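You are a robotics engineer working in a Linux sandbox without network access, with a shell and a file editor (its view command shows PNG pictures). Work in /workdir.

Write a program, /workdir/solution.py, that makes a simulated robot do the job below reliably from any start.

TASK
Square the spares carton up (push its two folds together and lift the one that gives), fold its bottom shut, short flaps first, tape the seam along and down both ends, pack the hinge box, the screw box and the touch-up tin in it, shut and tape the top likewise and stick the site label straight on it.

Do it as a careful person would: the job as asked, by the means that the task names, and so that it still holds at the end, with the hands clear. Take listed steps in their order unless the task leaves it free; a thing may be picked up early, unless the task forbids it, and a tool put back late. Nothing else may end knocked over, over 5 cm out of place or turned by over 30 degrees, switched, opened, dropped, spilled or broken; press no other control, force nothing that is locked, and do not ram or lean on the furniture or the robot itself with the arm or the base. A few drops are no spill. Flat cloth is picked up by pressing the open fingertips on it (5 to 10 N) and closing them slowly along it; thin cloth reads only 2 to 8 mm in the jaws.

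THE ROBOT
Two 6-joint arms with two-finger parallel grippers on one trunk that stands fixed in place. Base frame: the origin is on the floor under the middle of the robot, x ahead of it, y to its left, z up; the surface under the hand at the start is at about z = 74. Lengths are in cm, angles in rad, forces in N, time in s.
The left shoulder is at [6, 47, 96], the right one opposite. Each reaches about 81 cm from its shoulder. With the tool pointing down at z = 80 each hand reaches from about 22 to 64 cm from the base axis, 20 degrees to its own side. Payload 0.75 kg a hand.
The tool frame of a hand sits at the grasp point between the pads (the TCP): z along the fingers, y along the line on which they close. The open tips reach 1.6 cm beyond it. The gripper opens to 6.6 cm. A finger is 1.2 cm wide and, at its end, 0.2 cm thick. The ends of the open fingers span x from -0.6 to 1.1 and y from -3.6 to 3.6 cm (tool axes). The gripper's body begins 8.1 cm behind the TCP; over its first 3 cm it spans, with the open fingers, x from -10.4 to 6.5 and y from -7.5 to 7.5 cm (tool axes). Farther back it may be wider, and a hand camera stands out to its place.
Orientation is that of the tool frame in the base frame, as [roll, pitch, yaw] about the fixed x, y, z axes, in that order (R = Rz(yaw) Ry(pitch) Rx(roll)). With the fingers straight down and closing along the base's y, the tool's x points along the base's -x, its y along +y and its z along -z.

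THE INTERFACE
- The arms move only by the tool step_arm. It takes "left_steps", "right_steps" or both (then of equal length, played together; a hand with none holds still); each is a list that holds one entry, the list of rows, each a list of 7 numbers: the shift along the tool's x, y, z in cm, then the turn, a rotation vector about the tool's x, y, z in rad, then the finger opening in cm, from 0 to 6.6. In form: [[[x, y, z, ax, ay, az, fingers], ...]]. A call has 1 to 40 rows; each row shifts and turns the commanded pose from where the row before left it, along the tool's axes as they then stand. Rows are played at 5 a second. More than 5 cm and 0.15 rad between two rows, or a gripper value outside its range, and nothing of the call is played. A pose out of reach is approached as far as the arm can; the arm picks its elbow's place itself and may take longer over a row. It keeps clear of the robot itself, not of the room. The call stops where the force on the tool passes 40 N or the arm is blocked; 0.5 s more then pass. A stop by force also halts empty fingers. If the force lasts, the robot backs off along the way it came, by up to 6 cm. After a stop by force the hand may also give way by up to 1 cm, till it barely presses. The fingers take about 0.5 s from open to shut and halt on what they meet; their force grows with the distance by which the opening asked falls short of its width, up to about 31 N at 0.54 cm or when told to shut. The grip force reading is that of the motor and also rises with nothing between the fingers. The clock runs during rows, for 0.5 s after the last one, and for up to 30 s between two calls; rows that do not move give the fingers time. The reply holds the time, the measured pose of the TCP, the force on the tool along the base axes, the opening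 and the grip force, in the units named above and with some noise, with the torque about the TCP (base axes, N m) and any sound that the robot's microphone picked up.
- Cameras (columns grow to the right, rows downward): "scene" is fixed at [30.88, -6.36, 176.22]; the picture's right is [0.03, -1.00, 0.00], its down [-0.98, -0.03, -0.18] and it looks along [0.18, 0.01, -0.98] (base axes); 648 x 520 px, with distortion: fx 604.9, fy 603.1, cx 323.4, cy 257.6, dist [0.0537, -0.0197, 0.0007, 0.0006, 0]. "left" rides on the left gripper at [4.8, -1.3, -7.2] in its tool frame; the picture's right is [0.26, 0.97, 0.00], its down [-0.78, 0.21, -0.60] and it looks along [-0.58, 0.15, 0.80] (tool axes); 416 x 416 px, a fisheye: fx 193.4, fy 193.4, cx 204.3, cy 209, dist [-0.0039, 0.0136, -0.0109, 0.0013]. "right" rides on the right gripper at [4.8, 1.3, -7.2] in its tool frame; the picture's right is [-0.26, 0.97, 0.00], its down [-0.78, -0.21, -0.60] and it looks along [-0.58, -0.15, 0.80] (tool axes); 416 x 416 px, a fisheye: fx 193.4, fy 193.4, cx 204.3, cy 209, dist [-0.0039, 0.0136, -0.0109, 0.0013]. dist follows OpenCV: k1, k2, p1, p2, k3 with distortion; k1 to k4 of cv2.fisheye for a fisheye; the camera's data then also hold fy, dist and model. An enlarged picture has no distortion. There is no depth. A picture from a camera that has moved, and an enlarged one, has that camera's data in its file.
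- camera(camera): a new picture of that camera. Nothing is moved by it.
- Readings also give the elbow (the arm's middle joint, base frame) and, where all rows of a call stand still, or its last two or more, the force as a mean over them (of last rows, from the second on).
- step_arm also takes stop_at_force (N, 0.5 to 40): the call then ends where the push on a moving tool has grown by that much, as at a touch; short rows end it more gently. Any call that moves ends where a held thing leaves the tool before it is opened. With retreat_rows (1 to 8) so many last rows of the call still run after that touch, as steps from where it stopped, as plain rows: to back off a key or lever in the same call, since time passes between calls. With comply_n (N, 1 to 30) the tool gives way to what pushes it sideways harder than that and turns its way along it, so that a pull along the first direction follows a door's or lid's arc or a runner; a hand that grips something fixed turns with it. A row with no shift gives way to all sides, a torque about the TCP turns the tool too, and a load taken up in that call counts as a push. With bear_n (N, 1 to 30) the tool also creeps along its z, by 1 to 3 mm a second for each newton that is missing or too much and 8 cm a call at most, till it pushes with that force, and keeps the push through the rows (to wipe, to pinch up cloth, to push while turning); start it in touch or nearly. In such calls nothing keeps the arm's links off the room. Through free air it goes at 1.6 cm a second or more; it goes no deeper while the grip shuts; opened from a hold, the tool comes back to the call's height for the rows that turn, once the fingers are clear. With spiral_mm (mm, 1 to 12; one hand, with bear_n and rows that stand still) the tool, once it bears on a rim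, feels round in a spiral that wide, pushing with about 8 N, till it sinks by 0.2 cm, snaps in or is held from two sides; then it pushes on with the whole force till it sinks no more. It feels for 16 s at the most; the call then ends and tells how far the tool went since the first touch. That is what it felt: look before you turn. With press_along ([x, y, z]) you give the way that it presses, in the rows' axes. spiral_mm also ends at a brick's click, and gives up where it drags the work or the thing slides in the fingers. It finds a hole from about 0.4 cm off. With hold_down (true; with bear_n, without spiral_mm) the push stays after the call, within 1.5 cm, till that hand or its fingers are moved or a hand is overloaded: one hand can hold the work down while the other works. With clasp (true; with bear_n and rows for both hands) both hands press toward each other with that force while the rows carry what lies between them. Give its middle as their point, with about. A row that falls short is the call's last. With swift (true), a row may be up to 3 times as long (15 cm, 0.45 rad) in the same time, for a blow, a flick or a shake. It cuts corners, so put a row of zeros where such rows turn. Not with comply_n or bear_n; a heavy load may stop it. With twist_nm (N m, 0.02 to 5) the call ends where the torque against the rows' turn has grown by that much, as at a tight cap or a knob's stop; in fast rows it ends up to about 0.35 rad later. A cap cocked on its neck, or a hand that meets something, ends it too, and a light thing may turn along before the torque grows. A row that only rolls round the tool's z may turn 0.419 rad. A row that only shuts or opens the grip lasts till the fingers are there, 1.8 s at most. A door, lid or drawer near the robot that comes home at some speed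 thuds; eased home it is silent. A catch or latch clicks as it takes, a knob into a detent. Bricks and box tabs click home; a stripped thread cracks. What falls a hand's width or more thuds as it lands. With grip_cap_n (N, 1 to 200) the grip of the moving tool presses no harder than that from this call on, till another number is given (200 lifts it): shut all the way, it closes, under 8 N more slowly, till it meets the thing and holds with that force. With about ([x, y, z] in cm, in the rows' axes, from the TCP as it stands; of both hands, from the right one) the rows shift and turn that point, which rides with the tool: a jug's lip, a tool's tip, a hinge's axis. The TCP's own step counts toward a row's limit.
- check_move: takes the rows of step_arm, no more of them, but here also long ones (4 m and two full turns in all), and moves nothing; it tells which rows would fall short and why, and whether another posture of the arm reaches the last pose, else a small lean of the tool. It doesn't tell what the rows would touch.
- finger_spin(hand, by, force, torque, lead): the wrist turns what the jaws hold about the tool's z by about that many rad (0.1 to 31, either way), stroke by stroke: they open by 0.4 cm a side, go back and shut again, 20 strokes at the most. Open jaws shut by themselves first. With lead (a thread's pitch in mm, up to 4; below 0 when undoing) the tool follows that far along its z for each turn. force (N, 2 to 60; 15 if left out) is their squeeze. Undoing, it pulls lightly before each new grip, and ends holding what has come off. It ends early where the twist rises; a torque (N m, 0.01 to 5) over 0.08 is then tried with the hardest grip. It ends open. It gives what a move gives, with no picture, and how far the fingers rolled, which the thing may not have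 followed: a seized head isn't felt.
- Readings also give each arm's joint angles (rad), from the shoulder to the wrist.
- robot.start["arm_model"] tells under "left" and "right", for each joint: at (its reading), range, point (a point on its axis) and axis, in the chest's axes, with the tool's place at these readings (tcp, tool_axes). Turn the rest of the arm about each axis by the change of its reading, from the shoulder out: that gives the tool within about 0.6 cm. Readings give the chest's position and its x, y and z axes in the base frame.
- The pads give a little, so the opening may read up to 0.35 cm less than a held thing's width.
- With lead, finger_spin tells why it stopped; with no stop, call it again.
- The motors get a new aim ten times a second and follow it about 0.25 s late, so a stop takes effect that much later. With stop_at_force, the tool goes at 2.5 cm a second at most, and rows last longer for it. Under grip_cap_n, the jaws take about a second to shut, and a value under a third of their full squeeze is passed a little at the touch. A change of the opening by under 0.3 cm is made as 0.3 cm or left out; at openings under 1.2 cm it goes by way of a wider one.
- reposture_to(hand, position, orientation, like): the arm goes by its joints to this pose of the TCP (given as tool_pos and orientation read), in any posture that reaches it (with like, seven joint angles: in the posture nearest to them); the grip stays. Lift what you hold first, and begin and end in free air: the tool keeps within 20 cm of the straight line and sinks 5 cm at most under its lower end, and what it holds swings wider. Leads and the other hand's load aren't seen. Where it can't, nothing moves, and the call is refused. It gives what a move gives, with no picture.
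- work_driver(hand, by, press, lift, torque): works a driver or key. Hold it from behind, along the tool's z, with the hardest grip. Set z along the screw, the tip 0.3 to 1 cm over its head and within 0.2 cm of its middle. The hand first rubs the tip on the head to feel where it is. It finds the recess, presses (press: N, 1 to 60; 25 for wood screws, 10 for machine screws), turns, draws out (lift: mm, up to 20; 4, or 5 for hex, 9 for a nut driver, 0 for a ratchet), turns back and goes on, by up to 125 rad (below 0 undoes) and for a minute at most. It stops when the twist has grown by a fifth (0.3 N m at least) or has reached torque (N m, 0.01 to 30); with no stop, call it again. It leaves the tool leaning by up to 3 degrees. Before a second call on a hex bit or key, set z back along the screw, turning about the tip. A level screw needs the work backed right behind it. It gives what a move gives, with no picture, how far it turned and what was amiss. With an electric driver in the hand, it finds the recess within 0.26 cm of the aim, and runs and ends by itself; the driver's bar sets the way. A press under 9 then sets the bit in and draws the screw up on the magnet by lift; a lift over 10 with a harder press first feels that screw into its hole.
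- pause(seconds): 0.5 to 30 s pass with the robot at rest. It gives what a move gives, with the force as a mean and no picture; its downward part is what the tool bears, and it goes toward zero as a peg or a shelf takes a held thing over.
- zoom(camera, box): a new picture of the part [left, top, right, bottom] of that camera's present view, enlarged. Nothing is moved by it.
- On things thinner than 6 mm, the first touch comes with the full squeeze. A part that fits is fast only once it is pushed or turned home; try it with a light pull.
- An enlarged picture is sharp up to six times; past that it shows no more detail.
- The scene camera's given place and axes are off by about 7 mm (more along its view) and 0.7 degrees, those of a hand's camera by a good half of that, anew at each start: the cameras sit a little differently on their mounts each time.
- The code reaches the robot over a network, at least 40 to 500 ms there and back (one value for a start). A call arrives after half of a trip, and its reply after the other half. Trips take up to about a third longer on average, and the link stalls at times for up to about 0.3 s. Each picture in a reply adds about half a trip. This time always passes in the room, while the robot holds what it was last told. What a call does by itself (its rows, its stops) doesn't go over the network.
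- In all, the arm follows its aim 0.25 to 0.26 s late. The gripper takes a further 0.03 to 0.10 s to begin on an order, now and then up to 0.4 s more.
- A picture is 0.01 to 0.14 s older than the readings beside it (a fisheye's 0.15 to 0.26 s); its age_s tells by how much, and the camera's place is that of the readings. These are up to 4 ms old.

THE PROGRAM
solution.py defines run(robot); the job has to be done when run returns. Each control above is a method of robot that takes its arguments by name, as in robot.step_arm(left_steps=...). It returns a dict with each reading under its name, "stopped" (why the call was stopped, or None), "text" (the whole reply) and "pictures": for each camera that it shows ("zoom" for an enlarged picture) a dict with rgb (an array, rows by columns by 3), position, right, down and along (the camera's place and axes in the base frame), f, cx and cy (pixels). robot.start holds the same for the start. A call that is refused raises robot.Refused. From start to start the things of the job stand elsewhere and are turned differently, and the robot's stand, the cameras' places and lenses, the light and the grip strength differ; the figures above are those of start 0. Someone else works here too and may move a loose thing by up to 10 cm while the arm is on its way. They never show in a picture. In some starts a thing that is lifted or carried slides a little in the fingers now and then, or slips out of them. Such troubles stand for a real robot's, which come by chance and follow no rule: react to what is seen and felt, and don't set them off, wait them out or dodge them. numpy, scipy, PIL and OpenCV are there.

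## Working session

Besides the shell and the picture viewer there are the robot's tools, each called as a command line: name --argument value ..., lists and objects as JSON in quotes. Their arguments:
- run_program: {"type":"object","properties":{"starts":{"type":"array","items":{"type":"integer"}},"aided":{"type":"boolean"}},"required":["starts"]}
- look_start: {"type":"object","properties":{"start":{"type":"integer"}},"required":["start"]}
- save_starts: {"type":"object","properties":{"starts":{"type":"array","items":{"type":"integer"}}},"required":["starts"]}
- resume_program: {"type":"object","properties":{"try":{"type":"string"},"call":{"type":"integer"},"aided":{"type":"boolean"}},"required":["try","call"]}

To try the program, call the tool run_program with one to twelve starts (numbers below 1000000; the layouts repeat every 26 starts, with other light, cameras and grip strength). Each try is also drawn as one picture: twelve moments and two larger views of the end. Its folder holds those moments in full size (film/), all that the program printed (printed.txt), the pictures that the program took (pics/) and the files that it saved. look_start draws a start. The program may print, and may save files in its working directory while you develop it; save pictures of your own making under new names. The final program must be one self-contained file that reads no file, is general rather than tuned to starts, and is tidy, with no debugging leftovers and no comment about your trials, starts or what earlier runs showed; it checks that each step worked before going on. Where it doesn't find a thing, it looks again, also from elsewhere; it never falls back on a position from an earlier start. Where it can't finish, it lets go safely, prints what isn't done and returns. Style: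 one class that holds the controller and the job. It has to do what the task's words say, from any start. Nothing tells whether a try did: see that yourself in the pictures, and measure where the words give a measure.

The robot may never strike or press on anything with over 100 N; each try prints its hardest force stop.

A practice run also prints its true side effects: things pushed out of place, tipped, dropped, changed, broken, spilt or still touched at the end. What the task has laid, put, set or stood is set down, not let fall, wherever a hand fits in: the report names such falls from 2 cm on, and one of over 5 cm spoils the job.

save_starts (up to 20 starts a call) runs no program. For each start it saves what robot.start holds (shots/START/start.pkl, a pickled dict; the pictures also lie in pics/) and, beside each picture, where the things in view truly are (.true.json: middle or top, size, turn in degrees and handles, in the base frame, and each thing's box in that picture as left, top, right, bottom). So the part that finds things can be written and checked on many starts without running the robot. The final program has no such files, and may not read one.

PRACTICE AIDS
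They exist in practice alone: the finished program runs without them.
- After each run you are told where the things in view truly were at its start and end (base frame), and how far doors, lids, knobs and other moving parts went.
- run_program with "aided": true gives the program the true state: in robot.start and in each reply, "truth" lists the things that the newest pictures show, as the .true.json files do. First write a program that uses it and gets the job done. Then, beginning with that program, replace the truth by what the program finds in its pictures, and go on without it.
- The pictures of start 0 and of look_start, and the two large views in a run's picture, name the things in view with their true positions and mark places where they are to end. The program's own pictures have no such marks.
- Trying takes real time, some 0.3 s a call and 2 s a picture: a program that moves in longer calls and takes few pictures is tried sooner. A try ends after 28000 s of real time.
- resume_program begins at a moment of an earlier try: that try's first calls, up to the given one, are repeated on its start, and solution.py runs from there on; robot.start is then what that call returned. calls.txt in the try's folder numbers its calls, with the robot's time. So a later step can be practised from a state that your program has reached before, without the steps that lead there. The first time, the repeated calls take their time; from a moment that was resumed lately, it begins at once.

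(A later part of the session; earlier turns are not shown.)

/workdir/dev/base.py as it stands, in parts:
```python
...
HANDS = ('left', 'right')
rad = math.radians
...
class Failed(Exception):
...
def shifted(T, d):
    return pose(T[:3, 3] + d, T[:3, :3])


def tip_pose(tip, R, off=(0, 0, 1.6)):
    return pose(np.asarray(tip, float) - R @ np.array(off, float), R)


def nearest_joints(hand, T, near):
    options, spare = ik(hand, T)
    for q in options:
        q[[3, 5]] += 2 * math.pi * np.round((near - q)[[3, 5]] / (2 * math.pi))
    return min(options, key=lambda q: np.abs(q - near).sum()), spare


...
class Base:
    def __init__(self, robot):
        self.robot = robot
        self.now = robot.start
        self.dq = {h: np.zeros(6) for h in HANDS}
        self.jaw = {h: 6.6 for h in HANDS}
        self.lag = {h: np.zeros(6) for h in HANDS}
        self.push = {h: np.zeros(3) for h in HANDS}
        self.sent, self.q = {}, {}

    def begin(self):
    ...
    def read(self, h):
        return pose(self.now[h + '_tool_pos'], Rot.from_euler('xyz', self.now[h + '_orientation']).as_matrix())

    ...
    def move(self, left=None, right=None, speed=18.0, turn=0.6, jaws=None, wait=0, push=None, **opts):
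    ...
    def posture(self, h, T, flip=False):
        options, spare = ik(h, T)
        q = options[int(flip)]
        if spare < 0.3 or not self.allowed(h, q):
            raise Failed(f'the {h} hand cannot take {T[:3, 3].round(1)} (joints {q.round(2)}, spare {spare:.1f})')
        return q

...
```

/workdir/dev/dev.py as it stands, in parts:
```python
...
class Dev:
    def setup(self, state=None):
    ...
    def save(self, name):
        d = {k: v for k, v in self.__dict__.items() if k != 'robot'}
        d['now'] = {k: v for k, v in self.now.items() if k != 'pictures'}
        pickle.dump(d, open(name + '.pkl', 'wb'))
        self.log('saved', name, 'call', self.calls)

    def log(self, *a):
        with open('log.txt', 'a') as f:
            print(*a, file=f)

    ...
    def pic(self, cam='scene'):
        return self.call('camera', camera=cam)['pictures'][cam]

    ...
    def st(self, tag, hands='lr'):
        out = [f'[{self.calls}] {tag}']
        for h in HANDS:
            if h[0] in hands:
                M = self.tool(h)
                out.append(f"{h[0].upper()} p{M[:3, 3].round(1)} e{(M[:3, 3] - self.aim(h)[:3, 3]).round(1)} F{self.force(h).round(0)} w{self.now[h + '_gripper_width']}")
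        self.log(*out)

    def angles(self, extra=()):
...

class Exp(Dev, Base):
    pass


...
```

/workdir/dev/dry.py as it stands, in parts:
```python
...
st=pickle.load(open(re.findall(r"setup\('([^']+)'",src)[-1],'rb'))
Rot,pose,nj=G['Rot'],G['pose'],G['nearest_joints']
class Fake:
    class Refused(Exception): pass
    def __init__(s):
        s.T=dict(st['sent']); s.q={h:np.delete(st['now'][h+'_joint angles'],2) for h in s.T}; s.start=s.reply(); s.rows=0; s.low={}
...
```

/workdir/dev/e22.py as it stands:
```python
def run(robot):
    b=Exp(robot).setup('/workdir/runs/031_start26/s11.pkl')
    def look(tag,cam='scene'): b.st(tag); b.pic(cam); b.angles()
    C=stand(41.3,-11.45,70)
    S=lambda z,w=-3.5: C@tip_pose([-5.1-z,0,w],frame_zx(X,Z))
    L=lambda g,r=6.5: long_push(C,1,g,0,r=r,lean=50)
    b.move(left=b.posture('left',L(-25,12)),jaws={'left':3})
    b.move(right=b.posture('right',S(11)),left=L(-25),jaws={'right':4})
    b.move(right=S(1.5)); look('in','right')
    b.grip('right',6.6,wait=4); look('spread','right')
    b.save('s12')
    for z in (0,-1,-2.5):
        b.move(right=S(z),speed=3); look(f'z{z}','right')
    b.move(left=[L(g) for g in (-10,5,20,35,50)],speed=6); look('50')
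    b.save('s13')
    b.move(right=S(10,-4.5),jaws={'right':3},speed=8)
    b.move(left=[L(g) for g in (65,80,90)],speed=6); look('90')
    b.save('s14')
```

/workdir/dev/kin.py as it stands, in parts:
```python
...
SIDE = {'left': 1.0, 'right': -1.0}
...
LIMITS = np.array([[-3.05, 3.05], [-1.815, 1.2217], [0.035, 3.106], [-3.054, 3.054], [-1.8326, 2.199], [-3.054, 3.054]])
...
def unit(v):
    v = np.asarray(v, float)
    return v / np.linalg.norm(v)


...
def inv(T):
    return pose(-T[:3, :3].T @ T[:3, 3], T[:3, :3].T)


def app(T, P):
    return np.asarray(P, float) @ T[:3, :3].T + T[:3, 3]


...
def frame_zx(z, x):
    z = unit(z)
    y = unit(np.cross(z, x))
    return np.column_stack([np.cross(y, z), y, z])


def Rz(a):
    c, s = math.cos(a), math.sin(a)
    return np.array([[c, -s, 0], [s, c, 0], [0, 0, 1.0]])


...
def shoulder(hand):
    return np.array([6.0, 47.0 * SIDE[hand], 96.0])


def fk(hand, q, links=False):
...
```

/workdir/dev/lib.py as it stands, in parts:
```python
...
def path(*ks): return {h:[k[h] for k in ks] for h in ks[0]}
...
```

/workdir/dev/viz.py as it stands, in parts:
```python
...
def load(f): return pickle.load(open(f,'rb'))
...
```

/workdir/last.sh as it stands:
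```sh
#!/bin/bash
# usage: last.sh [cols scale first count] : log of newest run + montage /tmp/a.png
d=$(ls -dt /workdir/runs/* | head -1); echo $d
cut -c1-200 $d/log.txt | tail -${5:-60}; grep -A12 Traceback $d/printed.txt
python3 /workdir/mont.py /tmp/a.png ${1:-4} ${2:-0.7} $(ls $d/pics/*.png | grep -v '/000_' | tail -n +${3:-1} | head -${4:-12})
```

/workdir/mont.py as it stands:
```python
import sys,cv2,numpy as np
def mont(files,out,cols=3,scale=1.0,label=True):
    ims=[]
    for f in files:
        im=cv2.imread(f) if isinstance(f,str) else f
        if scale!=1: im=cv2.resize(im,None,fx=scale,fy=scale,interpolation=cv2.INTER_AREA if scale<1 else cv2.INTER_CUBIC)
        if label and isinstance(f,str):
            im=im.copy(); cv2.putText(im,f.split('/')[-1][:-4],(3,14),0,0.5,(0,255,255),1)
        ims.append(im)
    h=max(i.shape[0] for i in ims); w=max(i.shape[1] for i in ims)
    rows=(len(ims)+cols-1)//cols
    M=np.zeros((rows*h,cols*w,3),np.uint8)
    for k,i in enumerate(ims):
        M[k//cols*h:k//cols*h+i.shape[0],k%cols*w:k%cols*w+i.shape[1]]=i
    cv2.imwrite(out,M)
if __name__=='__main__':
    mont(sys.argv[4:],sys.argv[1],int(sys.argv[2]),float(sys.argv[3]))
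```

View /tmp/a.png

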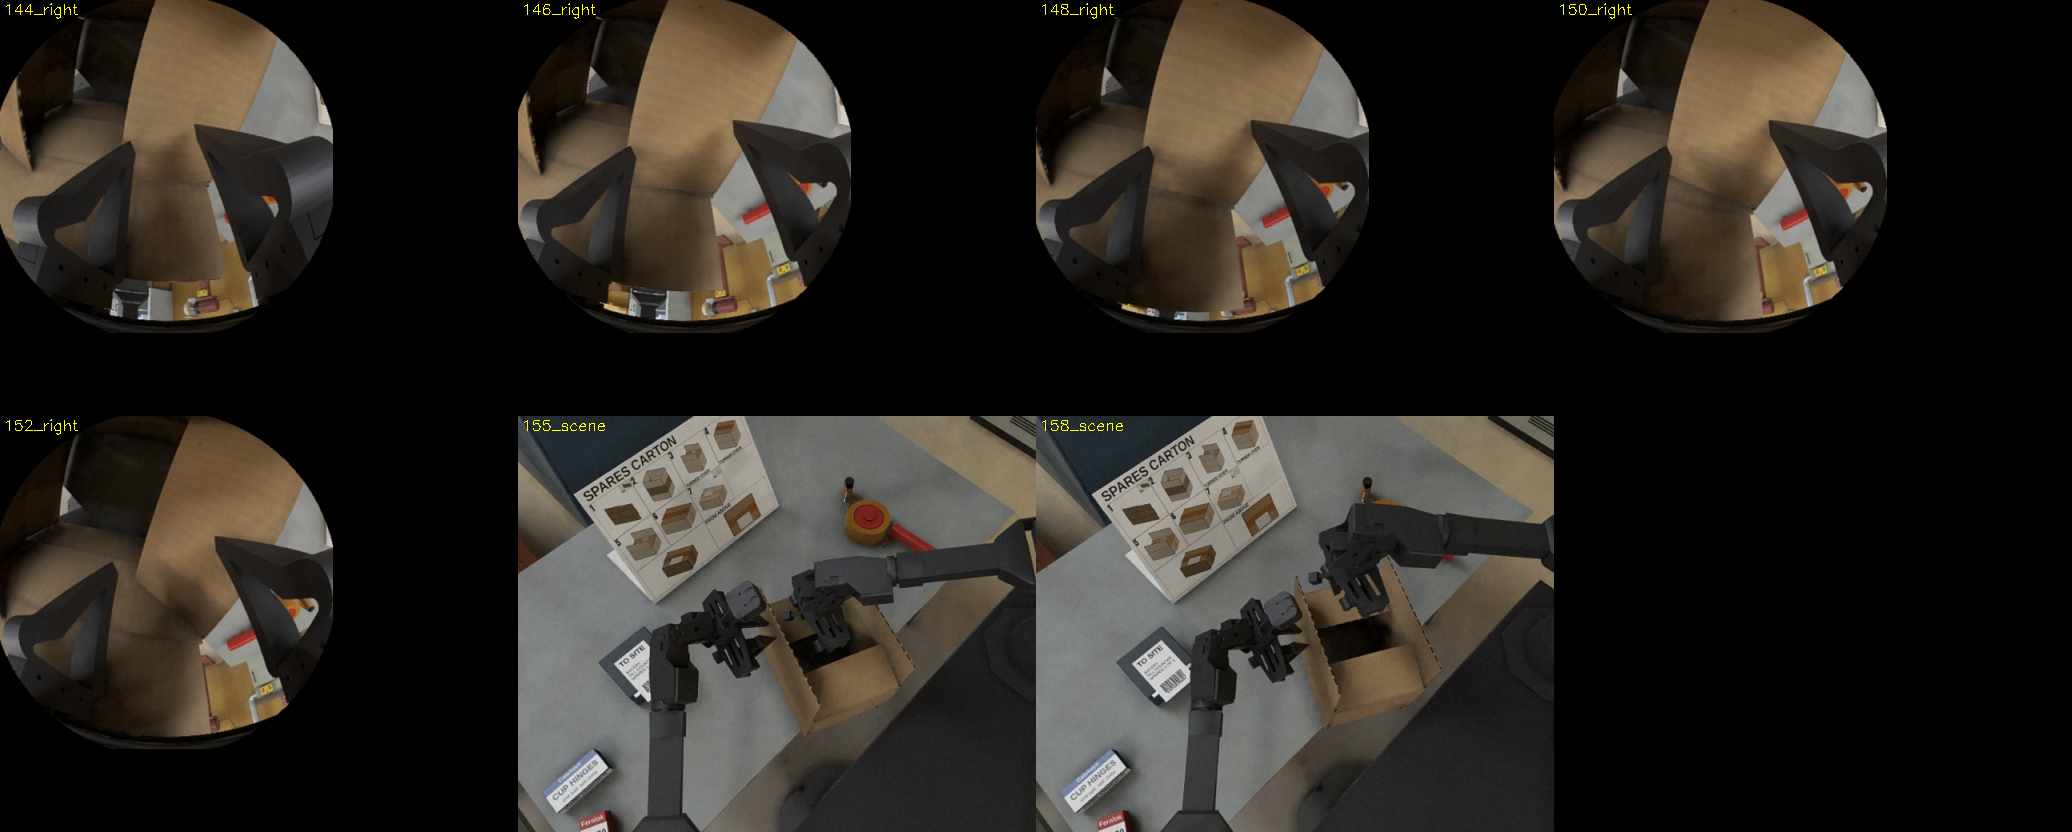

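```bash
cd /workdir/dev && cat > plan.py <<'EOF'
def solid(T, size):
    return inv(T), np.asarray(size, float) / 2


def hand_balls(hand, jaw):
    """The hand as balls (x, y, z, radius) in its tool frame."""
    eye = -1.3 * SIDE[hand]
    balls = [(0, y, -9.5, 2.0) for y in (-6, -3, 0, 3, 6)]
    for s in (1, -1):
        balls += [(0, s * (jaw / 2 + 0.1), 1.0, 0.7), (-0.2, s * (jaw / 2 + 0.4), -0.3, 1.1),
                  (-0.7, s * (jaw / 2 + 0.8), -2.3, 1.7), (-1.4, s * (jaw / 2 + 1.3), -5.4, 2.6)]
    balls += [(-8, 0, -12, 3.3), (-4, 0, -12.5, 2.2), (5, eye, -7.8, 1.9), (3.2, eye, -10.5, 2.0), (0, 0, -13, 3.7), (0, 0, -17, 3.7)]
    return np.array(balls)


FIXED = {'table': solid(pose([60, 0, 64]), [200, 200, 20]), 'plate': solid(pose([0, 0, 74]), [39, 140, 20]),
         'mast': solid(pose([-4, 0, 110]), [16, 16, 120])}


class Planner:
    def balls(self, h, q):
        T, elbow, wrist = fk(h, q, True)
        own = np.vstack([hand_balls(h, self.jaw[h]), self.load[h]])
        arm = [np.r_[wrist + t * (elbow - wrist), 3.6] for t in np.linspace(0, 1, 8)]
        return np.vstack([np.column_stack([app(T, own[:, :3]), own[:, 3]]), arm])

    def gaps(self, B, others, skip=()):
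        """How far the balls B are from each solid, and from the other arm's balls."""
        out = [np.min(np.linalg.norm(B[:, None, :3] - others[None, :, :3], axis=2) - B[:, None, 3] - others[None, :, 3])]
        for name, (T, half) in {**FIXED, **self.solids}.items():
            d = np.abs(app(T, B[:, :3])) - half
            gap = np.linalg.norm(np.maximum(d, 0), axis=1) + np.minimum(d.max(axis=1), 0) - B[:, 3]
            out.append(99.0 if name in skip else gap.min())
        return np.array(out)

    def route(self, h, goal, margin=2.5):
        """Joint waypoints to the goal that keep clear of everything known; less clear only near a tight start or end."""
        other = HANDS[1 - HANDS.index(h)]
        others = self.balls(other, self.q[other])
        ends = [self.balls(h, q) for q in (self.q[h], goal)]
        slack = [self.gaps(B, others) - 0.25 for B in ends]
        low, high = LIMITS.T + self.dq[h] + np.array([[0.1], [-0.1]])

        def free(q):
            B = self.balls(h, q)
            need = np.min([s + 0.2 * np.linalg.norm((B - E)[:, :3], axis=1).max() for s, E in zip(slack, ends)], axis=0)
            return np.all(self.gaps(B, others) >= np.minimum(need, margin))

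        def span(a, b):
            return np.linalg.norm((self.balls(h, a) - self.balls(h, b))[:, :3], axis=1).max() + 5 * np.abs(a - b).max()

        def clear(a, b):
            n = math.ceil(span(a, b) / 1.5) + 1
            return all(free(a + (b - a) * i / n) for i in sorted(range(1, n + 1), key=lambda i: (i * 0.618) % 1))

        def exits(q):
            T = fk(h, q)
            out = [q]
            for step in (-4 * T[:3, 2], -8 * T[:3, 2], 6 * Z, 12 * Z, -5 * T[:3, 2] + 8 * Z, -8 * T[:3, 2] + 8 * unit(shoulder(h) - T[:3, 3])):
                e, spare = nearest_joints(h, shifted(T, step), q)
                if spare > 1 and np.all(e > low) and np.all(e < high) and clear(q, e):
                    out.append(e)
            return out

        if clear(self.q[h], goal):
            return [goal]
        rng = np.random.default_rng(0)
        trees = [[(e, [e] if i else []) for i, e in enumerate(exits(q))] for q in (self.q[h], goal)]
        for i in range(1500):
            grow, meet = trees[i % 2], trees[1 - i % 2]
            if i < 2 * max(map(len, trees)) and i // 2 < len(grow) and i < 14:
                new, way = grow[i // 2]
            else:
                aim = np.clip(self.q[h] + rng.random() * (goal - self.q[h]) + rng.normal(0, 0.25 + i / 1500, 6), low, high)
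                near, way = min(grow, key=lambda n: np.abs(n[0] - aim) @ WEIGHT)
                new = near + (aim - near) * min(1, 25 / (np.abs(near - aim) @ WEIGHT))
                if not clear(near, new):
                    continue
                way = way + [new]
                grow.append((new, way))
            for near, rest in sorted(meet, key=lambda n: np.abs(n[0] - new) @ WEIGHT)[:7 if i < 14 else 2]:
                if clear(new, near):
                    a, b = (way, rest) if i % 2 == 0 else (rest, way)
                    points = [self.q[h]] + a + b[::-1] + [goal]
                    short = [0]
                    while short[-1] < len(points) - 1:
                        short.append(next(j for j in range(len(points) - 1, short[-1], -1)
                                          if j == short[-1] + 1 or clear(points[short[-1]], points[j])))
                    return [points[j] for j in short[1:]]
        raise Failed(f'no free way for the {h} hand')

    def travel(self, h, goal, jaw=None, **k):
        goal = goal if goal.ndim == 1 else self.posture(h, goal)
        before = self.jaw[h]
        self.jaw[h] = max(before, jaw or 0)
        way = self.route(h, goal)
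        self.jaw[h] = before
        return self.move(**{h: way}, jaws=None if jaw is None else {h: jaw}, **k)


WEIGHT = np.array([50, 45, 35, 15, 20, 8.0])
EOF
python3 - <<'EOF'
s=open('base.py').read()
s=s.replace("        self.sent, self.q = {}, {}\n","        self.load = {h: np.zeros((0, 4)) for h in HANDS}\n        self.sent, self.q, self.solids = {}, {}, {}\n")
open('base.py','w').write(s)
s=open('dev.py').read()
s=s.replace("class Exp(Dev, Base):\n    pass","""class Exp(Dev, Planner, Base):
    def room26(self):
        self.solids.update(feeder=solid(pose([62, 13, 78]), [15, 12, 8]), leaflet=solid(pose([85, -10, 90]), [30, 50, 32]),
                           gun=solid(pose([50.9, -53.3, 77], Rz(rad(5))), [31, 13, 6]), goods=solid(pose([46, 38, 76]), [28, 12, 4]))

    def tight(self, tag):
        names = ['arm'] + list({**FIXED, **self.solids})
        for h, o in (HANDS, HANDS[::-1]):
            g = self.gaps(self.balls(h, self.q[h]), self.balls(o, self.q[o]))
            t = {n: round(float(x), 1) for n, x in zip(names, g) if x < 2 and n != 'carton'}
            if t: self.log('  tight', tag, h, t)""")
s=s.replace("        self.log(*out)\n","        self.log(*out); self.tight('')\n")
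open('dev.py','w').write(s)
EOF
cat > mk.py <<'EOF'
import sys
fs=sys.argv[1:]
if len(fs)==1: fs=['kin.py','base.py','plan.py','dev.py','lib.py']+fs
src=''.join(open('/workdir/dev/'+f).read()+'\n\n' for f in fs)
open('/workdir/solution.py','w').write(src)
compile(src,'solution.py','exec')
EOF
python3 - <<'EOF'
s=open('/workdir/dev/e22.py').read()
s=s.replace("""    b.move(left=b.posture('left',L(-25,12)),jaws={'left':3})
    b.move(right=b.posture('right',S(11)),left=L(-25),jaws={'right':4})
""","""    b.room26(); b.solids['carton']=solid(C,[27.6,25.6,18.6])
    b.travel('left',L(-25),3)
    b.travel('right',S(11),4)
""")
open('/workdir/dev/e22.py','w').write(s)
EOF
python3 mk.py e22.py && time python3 dry.py && grep tight /tmp/dry/log.txt
```

```text
dry ok, least spare/limit/j5 {'left': array([0.55, 0.19, 1.18]), 'right': array([5.06, 0.36, 1.29])}
  tight  left {'arm': 0.5}
  tight  right {'arm': 0.5}
real	0m0.673s
user	0m0.681s
sys	0m0.104s
```

resume_program --try "031_start26" --call 104 --aided true

```text
start 26: the program ran to its end; ended at 177 s after 18 calls; force stops 0; side effects: site carton back is still touched; picture: runs/033_start26/film.png
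truly, at the start (base frame, cm): spares carton middle [50.0, -11.5, 74.2], turned -90.0 degrees; hinge box middle [45.9, 22.0, 75.8], turned -91.0 degrees; spares carton inside top [45.5, -11.5, 82.8], turned -90.0 degrees; screw box middle [46.3, 9.3, 75.9], turned -115.0 degrees; touch-up tin middle [33.6, 8.6, 76.0], turned -113.0 degrees; site label middle [60.5, 13.0, 81.5], turned -90.0 degrees; spares carton back bottom flap middle [40.6, -28.5, 75.2], turned to 0.0 degrees (shut 90.0, open 0.0); spares carton back wall middle [50.0, -28.5, 75.2], turned to 178.0 degrees (shut 90.0, open 0.0); spares carton front bottom flap middle [40.6, -11.5, 74.2], turned to 0.0 degrees (shut 90.0, open 0.0); spares carton left bottom flap middle [41.0, -8.0, 74.9], turned to 0.0 degrees (shut 90.0, open 0.0); spares carton left wall middle [50.0, -8.0, 74.9], turned to 2.0 degrees (shut 90.0, open 0.0); spares carton back top flap middle [59.4, -28.5, 75.2], turned to 0.0 degrees (shut 90.0, open 0.0); spares carton front top flap middle [59.4, -11.5, 74.2], turned to 0.0 degrees (shut 90.0, open 0.0); spares carton left top flap middle [59.0, -8.0, 74.9], turned to 0.0 degrees (shut 90.0, open 0.0); label feeder middle [63.1, 13.0, 77.7], turned -90.0 degrees; red tape gun middle [50.9, -53.3, 76.9], turned 5.0 degrees
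truly, at the end (base frame, cm): spares carton middle [35.4, -26.2, 87.6], turned -21.0 degrees; hinge box middle [53.9, 36.2, 75.8], turned -90.0 degrees; spares carton inside top [38.5, -18.1, 92.1], turned -21.0 degrees; screw box middle [43.2, 39.1, 75.9], turned -115.0 degrees; site label middle [60.5, 13.0, 81.5], turned -90.0 degrees; spares carton back bottom flap middle [42.2, -10.2, 97.0], turned to -0.6 degrees (shut 90.0, open 0.0); spares carton back wall middle [42.2, -10.2, 87.6], turned to 92.5 degrees (shut 90.0, open 0.0); spares carton right bottom flap middle [46.5, -20.9, 93.7], turned to 70.9 degrees (shut 90.0, open 0.0); spares carton left bottom flap middle [31.2, -15.5, 93.7], turned to 71.7 degrees (shut 90.0, open 0.0); spares carton front bottom flap middle [35.4, -26.2, 97.0], turned to -0.4 degrees (shut 90.0, open 0.0); spares carton back top flap middle [42.2, -10.2, 78.3], turned to 0.1 degrees (shut 90.0, open 0.0); spares carton right wall middle [50.2, -22.5, 87.6], turned to 87.5 degrees (shut 90.0, open 0.0); spares carton left wall middle [27.4, -13.9, 87.6], turned to 87.5 degrees (shut 90.0, open 0.0); spares carton left top flap middle [27.8, -14.1, 78.7], turned to 5.9 degrees (shut 90.0, open 0.0); spares carton right top flap middle [50.2, -22.5, 78.7], turned to -0.0 degrees (shut 90.0, open 0.0); spares carton front top flap middle [35.5, -26.1, 78.3], turned to 1.7 degrees (shut 90.0, open 0.0)
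truly, parts that move: spares carton back bottom flap turns from 90 (shut) to 0 (open) degrees: 0 at the start, -0.9 to 1.5 on the way, -0.6 at the end; spares carton back wall turns from 90 (shut) to 0 (open) degrees: 178 at the start, 91.5 to 178 on the way, 92.5 at the end; spares carton front bottom flap turns from 90 (shut) to 0 (open) degrees: 0 at the start, -0.5 to 0.2 on the way, -0.4 at the end; spares carton left bottom flap turns from 90 (shut) to 0 (open) degrees: 0 at the start, 0 to 107.3 on the way, 71.7 at the end; spares carton left wall turns from 90 (shut) to 0 (open) degrees: 2 at the start, 2 to 88.5 on the way, 87.5 at the end; spares carton back top flap turns from 90 (shut) to 0 (open) degrees: 0 at the start, 0 to 1.7 on the way, 0.1 at the end; spares carton front top flap turns from 90 (shut) to 0 (open) degrees: 0 at the start, 0 to 2.1 on the way, 1.7 at the end; spares carton left top flap turns from 90 (shut) to 0 (open) degrees: 0 at the start, 0 to 5.9 on the way, 5.9 at the end
```

```bash
cd /workdir && ./last.sh 4 0.7 2
```

```text
/workdir/runs/033_start26
[108] in L p[45.7  0.6 98.7] e[-0.1 -0.4 -0.4] F[-9.  6. -1.] w2.98 R p[ 40.3 -14.8  95.4] e[ 0.2 -0.1 -0.5] F[1. 0. 4.] w4.04
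      bbf=-0.3 fbf=0.2 lbf=70.8 rbf=71.0 btf=1.2 ftf=0.6 ltf=5.9 rtf=-0.0 bw=92.3 lw=87.7 rw=87.7 | spares carton [38.3, -19.6, 87.6] y-20.0 t90 | inside [41.3, -11.4, 92.1] y-20.0 tNone
[110] spread L p[45.7  0.6 98.7] e[-0.1 -0.4 -0.4] F[-9.  6. -1.] w2.98 R p[ 40.4 -14.8  95.4] e[ 0.3 -0.1 -0.5] F[1. 0. 3.] w6.6
      bbf=-0.3 fbf=0.2 lbf=70.8 rbf=71.0 btf=1.2 ftf=0.6 ltf=5.9 rtf=-0.0 bw=92.3 lw=87.7 rw=87.7 | spares carton [38.3, -19.5, 87.6] y-20.0 t90 | inside [41.2, -11.4, 92.1] y-20.0 tNone
saved s12 call 111
[112] z0 L p[45.7  0.6 98.7] e[-0.1 -0.4 -0.4] F[-8.  6. -1.] w2.98 R p[ 40.4 -14.8  94.6] e[ 0.3 -0.   0.2] F[ 1.  2. 11.] w6.16
      bbf=-0.3 fbf=0.2 lbf=76.2 rbf=76.2 btf=1.5 ftf=0.2 ltf=5.9 rtf=-0.0 bw=91.9 lw=88.1 rw=88.1 | spares carton [38.3, -19.5, 87.6] y-20.0 t90 | inside [41.3, -11.3, 92.1] y-20.0 tNone
[114] z-1 L p[45.7  0.6 98.7] e[-0.1 -0.4 -0.4] F[-8.  6. -1.] w2.98 R p[ 40.4 -14.7  93.8] e[0.3 0.  0.4] F[ 1.  1. 12.] w5.84
      bbf=-0.3 fbf=0.2 lbf=82.0 rbf=81.9 btf=1.7 ftf=0.0 ltf=5.9 rtf=-0.0 bw=91.7 lw=88.3 rw=88.3 | spares carton [38.4, -19.5, 87.6] y-20.0 t90 | inside [41.4, -11.3, 92.1] y-20.0 tNone
[116] z-2.5 L p[45.7  0.6 98.7] e[-0.1 -0.4 -0.4] F[-8.  6. -0.] w2.98 R p[ 40.3 -14.9  91.5] e[ 0.2 -0.2 -0.4] F[1. 1. 3.] w6.44
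      bbf=-0.3 fbf=-0.5 lbf=103.5 rbf=111.9 btf=0.8 ftf=0.3 ltf=5.9 rtf=-0.0 bw=91.5 lw=88.5 rw=88.5 | spares carton [38.5, -19.7, 89.1] y-19.0 t90 | inside [40.7, -11.3, 93.6] y-19.0 tNone
[118] 50 L p[45.4 -5.2 99. ] e[2.5 1.7 0.4] F[-5. 13.  5.] w3.0 R p[ 40.5 -15.5  91.2] e[ 0.4 -0.8 -0.7] F[-1. -4.  0.] w6.47
  tight  left {'arm': 0.5}
  tight  right {'arm': 0.5}
      bbf=1.5 fbf=-0.5 lbf=107.3 rbf=108.8 btf=0.8 ftf=2.1 ltf=5.9 rtf=-0.0 bw=92.4 lw=87.6 rw=87.6 | spares carton [38.6, -19.2, 86.6] y-21.0 t68 | inside [40.9, -13.2, 94.0] y-21.0 tNone
saved s13 call 119
[121] 90 L p[42.2 -8.8 93.3] e[-0.1  0.  -1.3] F[-1.  0.  1.] w2.98 R p[ 40.2 -15.8 104.3] e[ 0.4 -0.1 -0.1] F[-0.  0. -5.] w2.98
      bbf=-0.6 fbf=-0.4 lbf=71.7 rbf=70.9 btf=0.1 ftf=1.7 ltf=5.9 rtf=-0.0 bw=92.5 lw=87.5 rw=87.5 | spares carton [35.4, -26.2, 87.6] y-21.0 t90 | inside [38.5, -18.1, 92.1] y-21.0 tNone
saved s14 call 122
```

View /tmp/a.png

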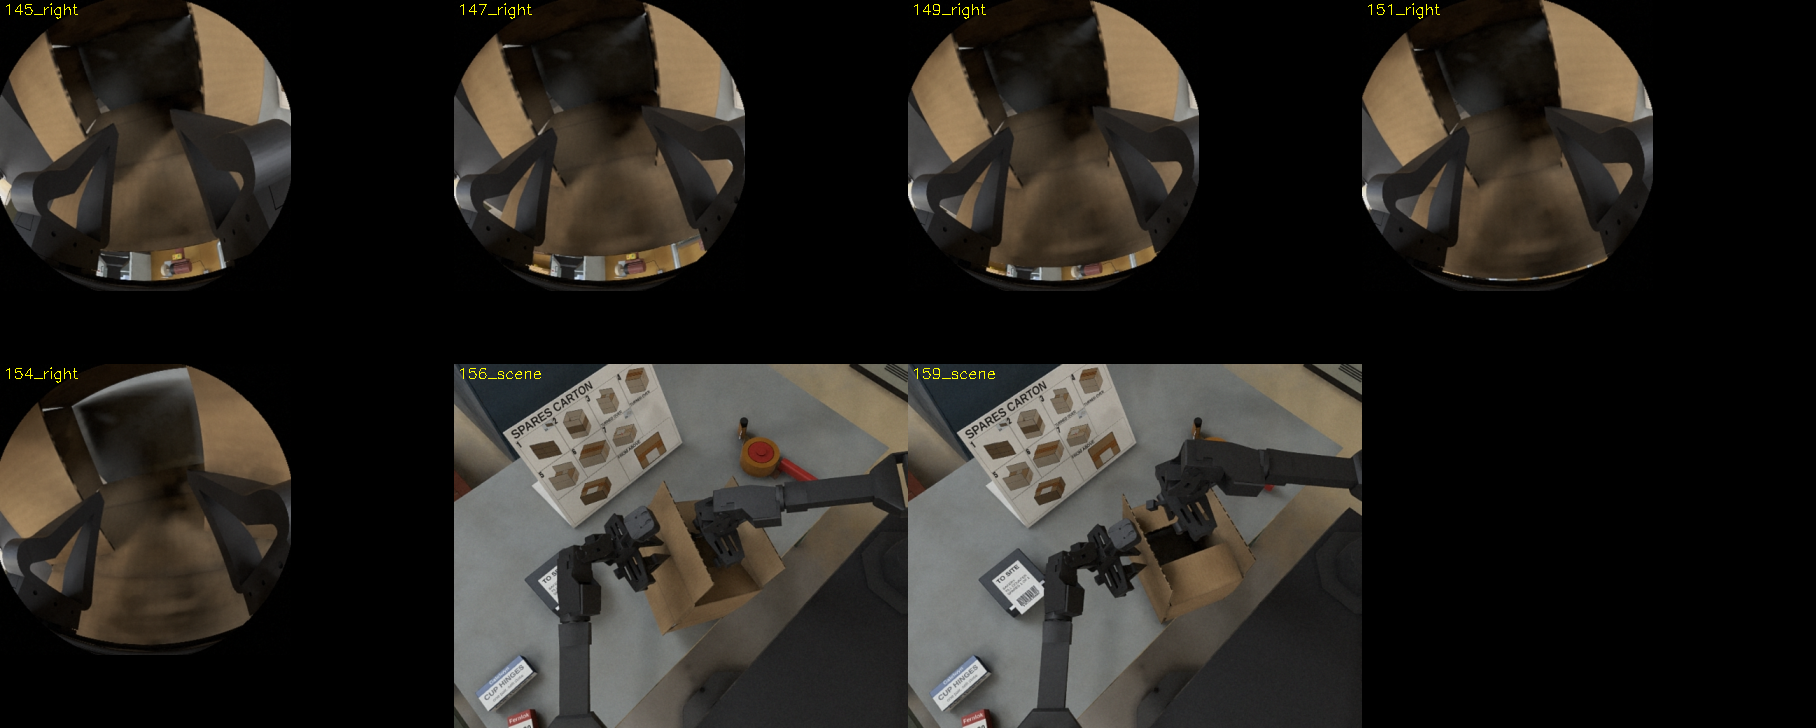

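```bash
cd /workdir
cd dev && cat >> lib.py <<'EOF'
def rim(x,y,yaw,z=92.8):
    """frame on the carton's upper rim: x along the seam (to the near-left end), y across (to the right/front flap), z up"""
    return pose([x,y,z],Rz(rad(yaw+90)))
def straddle(K,e,c,z,roll,p=30,jaw=6.6):
    """lower fingertip at (e,-c,z); the other finger is on the +c (left) side, raised by roll"""
    p,r=rad(p),rad(roll); zt=-X*math.cos(p)-Z*math.sin(p); up=Z*math.cos(p)-X*math.sin(p); k=-Y*math.cos(r)+up*math.sin(r)
    R=frame_zx(zt,-up*math.cos(r)-Y*math.sin(r))
    return K@tip_pose(np.array([e,-c,z])+k*(jaw/2+0.15),R,(0.6,0,1.6))
def presser(K,e,c,z,lean=15):
    l=rad(lean); return K@tip_pose([e,-c,z],frame_zx(-Z*math.cos(l)-Y*math.sin(l),-Y),(-0.6,0,1.6))
def folder(K,m,g,e,lean=45,r=6.5):
    """fingertips outside the long flap on side m (+1 left) at angle g"""
    g,l=rad(g),rad(lean); s=-m*Y
    P=e*X+8.5*s+r*(Z*math.cos(g)-s*math.sin(g))+0.4*(s*math.cos(g)+Z*math.sin(g))
    return K@tip_pose(P,frame_zx(-Z*math.cos(l)-s*math.sin(l),s),(0.6*min(1,max(-1,(g-math.pi/2+l)/0.35)),0,1.6))
EOF
cat > e23.py <<'EOF'
def run(robot):
    b=Exp(robot).setup('/workdir/runs/029_start26/s9.pkl')
    def look(tag,cam='scene'): b.st(tag); b.pic(cam); b.angles()
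    K=rim(42.25,-11.7,71)
    b.room26(); b.solids['carton']=solid(K@pose([0,0,-5]),[25.6,18.6,27.6])
    def arc(g,r): g=rad(g); return 12-r*math.sin(g)+0.4*math.cos(g), -0.4+r*math.cos(g)+0.4*math.sin(g)
    def both(g):
        e,z=arc(g,4.7); e2,z2=arc(g,6.3)
        return dict(left=straddle(K,e,5.5,z,40),right=presser(K,-e2,-2.5,z2))
    k=both(-25)
    b.travel('left',k['left'],6.6); b.travel('right',k['right'],0)
    look('ready')
    b.move(**path(*[both(g) for g in (-10,5,20,35,50,65,80,92)]),speed=6); look('shorts')
    b.move(right=presser(K,-8.9,-2.5,-0.1),jaws={'right':6.4},speed=5,wait=2)
    b.move(push={'right':-6*Z}); look('pressed')
    b.save('s10')
    def over(g):
        g=rad(g); r=min(5.5,3.8/max(0.01,math.cos(g))); cu=8.5-r*math.sin(g)+0.4*math.cos(g); zu=r*math.cos(g)+0.4*math.sin(g)
        roll=math.asin((zu+0.2)/6.9/math.cos(rad(30)))
        return straddle(K,7.3,cu-6.9*math.cos(roll),-0.2,math.degrees(roll))
    b.move(left=[over(g) for g in (0,15,30,45)],speed=5); look('45')
    b.move(left=[over(g) for g in (60,75,90)],speed=5); look('90')
    b.save('s11')
EOF
python3 mk.py e23.py && python3 dry.py; grep tight /tmp/dry/log.txt
```

```text
dry ok, least spare/limit/j5 {'left': array([7.58, 0.49, 0.75]), 'right': array([0.6 , 0.44, 1.14])}
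```

```bash
cd /workdir; ls dev; cat dev/e23.py
```

```text
base.py
calib.py
calib2.py
dev.py
dry.py
e1.py
e10.py
e11.py
e12.py
e13.py
e14.py
e15.py
e16.py
e17.py
e18.py
e19.py
e2.py
e20.py
e21.py
e22.py
e23.py
e3.py
e4.py
e5.py
e6.py
e7.py
e8.py
e9.py
kin.py
layouts.py
lib.py
mk.py
plan.py
stiff.py
t1.py
viz.py
def run(robot):
    b=Exp(robot).setup('/workdir/runs/029_start26/s9.pkl')
    def look(tag,cam='scene'): b.st(tag); b.pic(cam); b.angles()
    K=rim(42.25,-11.7,71)
    b.room26(); b.solids['carton']=solid(K@pose([0,0,-5]),[25.6,18.6,27.6])
    def arc(g,r): g=rad(g); return 12-r*math.sin(g)+0.4*math.cos(g), -0.4+r*math.cos(g)+0.4*math.sin(g)
    def both(g):
        e,z=arc(g,4.7); e2,z2=arc(g,6.3)
        return dict(left=straddle(K,e,5.5,z,40),right=presser(K,-e2,-2.5,z2))
    k=both(-25)
    b.travel('left',k['left'],6.6); b.travel('right',k['right'],0)
    look('ready')
    b.move(**path(*[both(g) for g in (-10,5,20,35,50,65,80,92)]),speed=6); look('shorts')
    b.move(right=presser(K,-8.9,-2.5,-0.1),jaws={'right':6.4},speed=5,wait=2)
    b.move(push={'right':-6*Z}); look('pressed')
    b.save('s10')
    def over(g):
        g=rad(g); r=min(5.5,3.8/max(0.01,math.cos(g))); cu=8.5-r*math.sin(g)+0.4*math.cos(g); zu=r*math.cos(g)+0.4*math.sin(g)
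        roll=math.asin((zu+0.2)/6.9/math.cos(rad(30)))
        return straddle(K,7.3,cu-6.9*math.cos(roll),-0.2,math.degrees(roll))
    b.move(left=[over(g) for g in (0,15,30,45)],speed=5); look('45')
    b.move(left=[over(g) for g in (60,75,90)],speed=5); look('90')
    b.save('s11')
```

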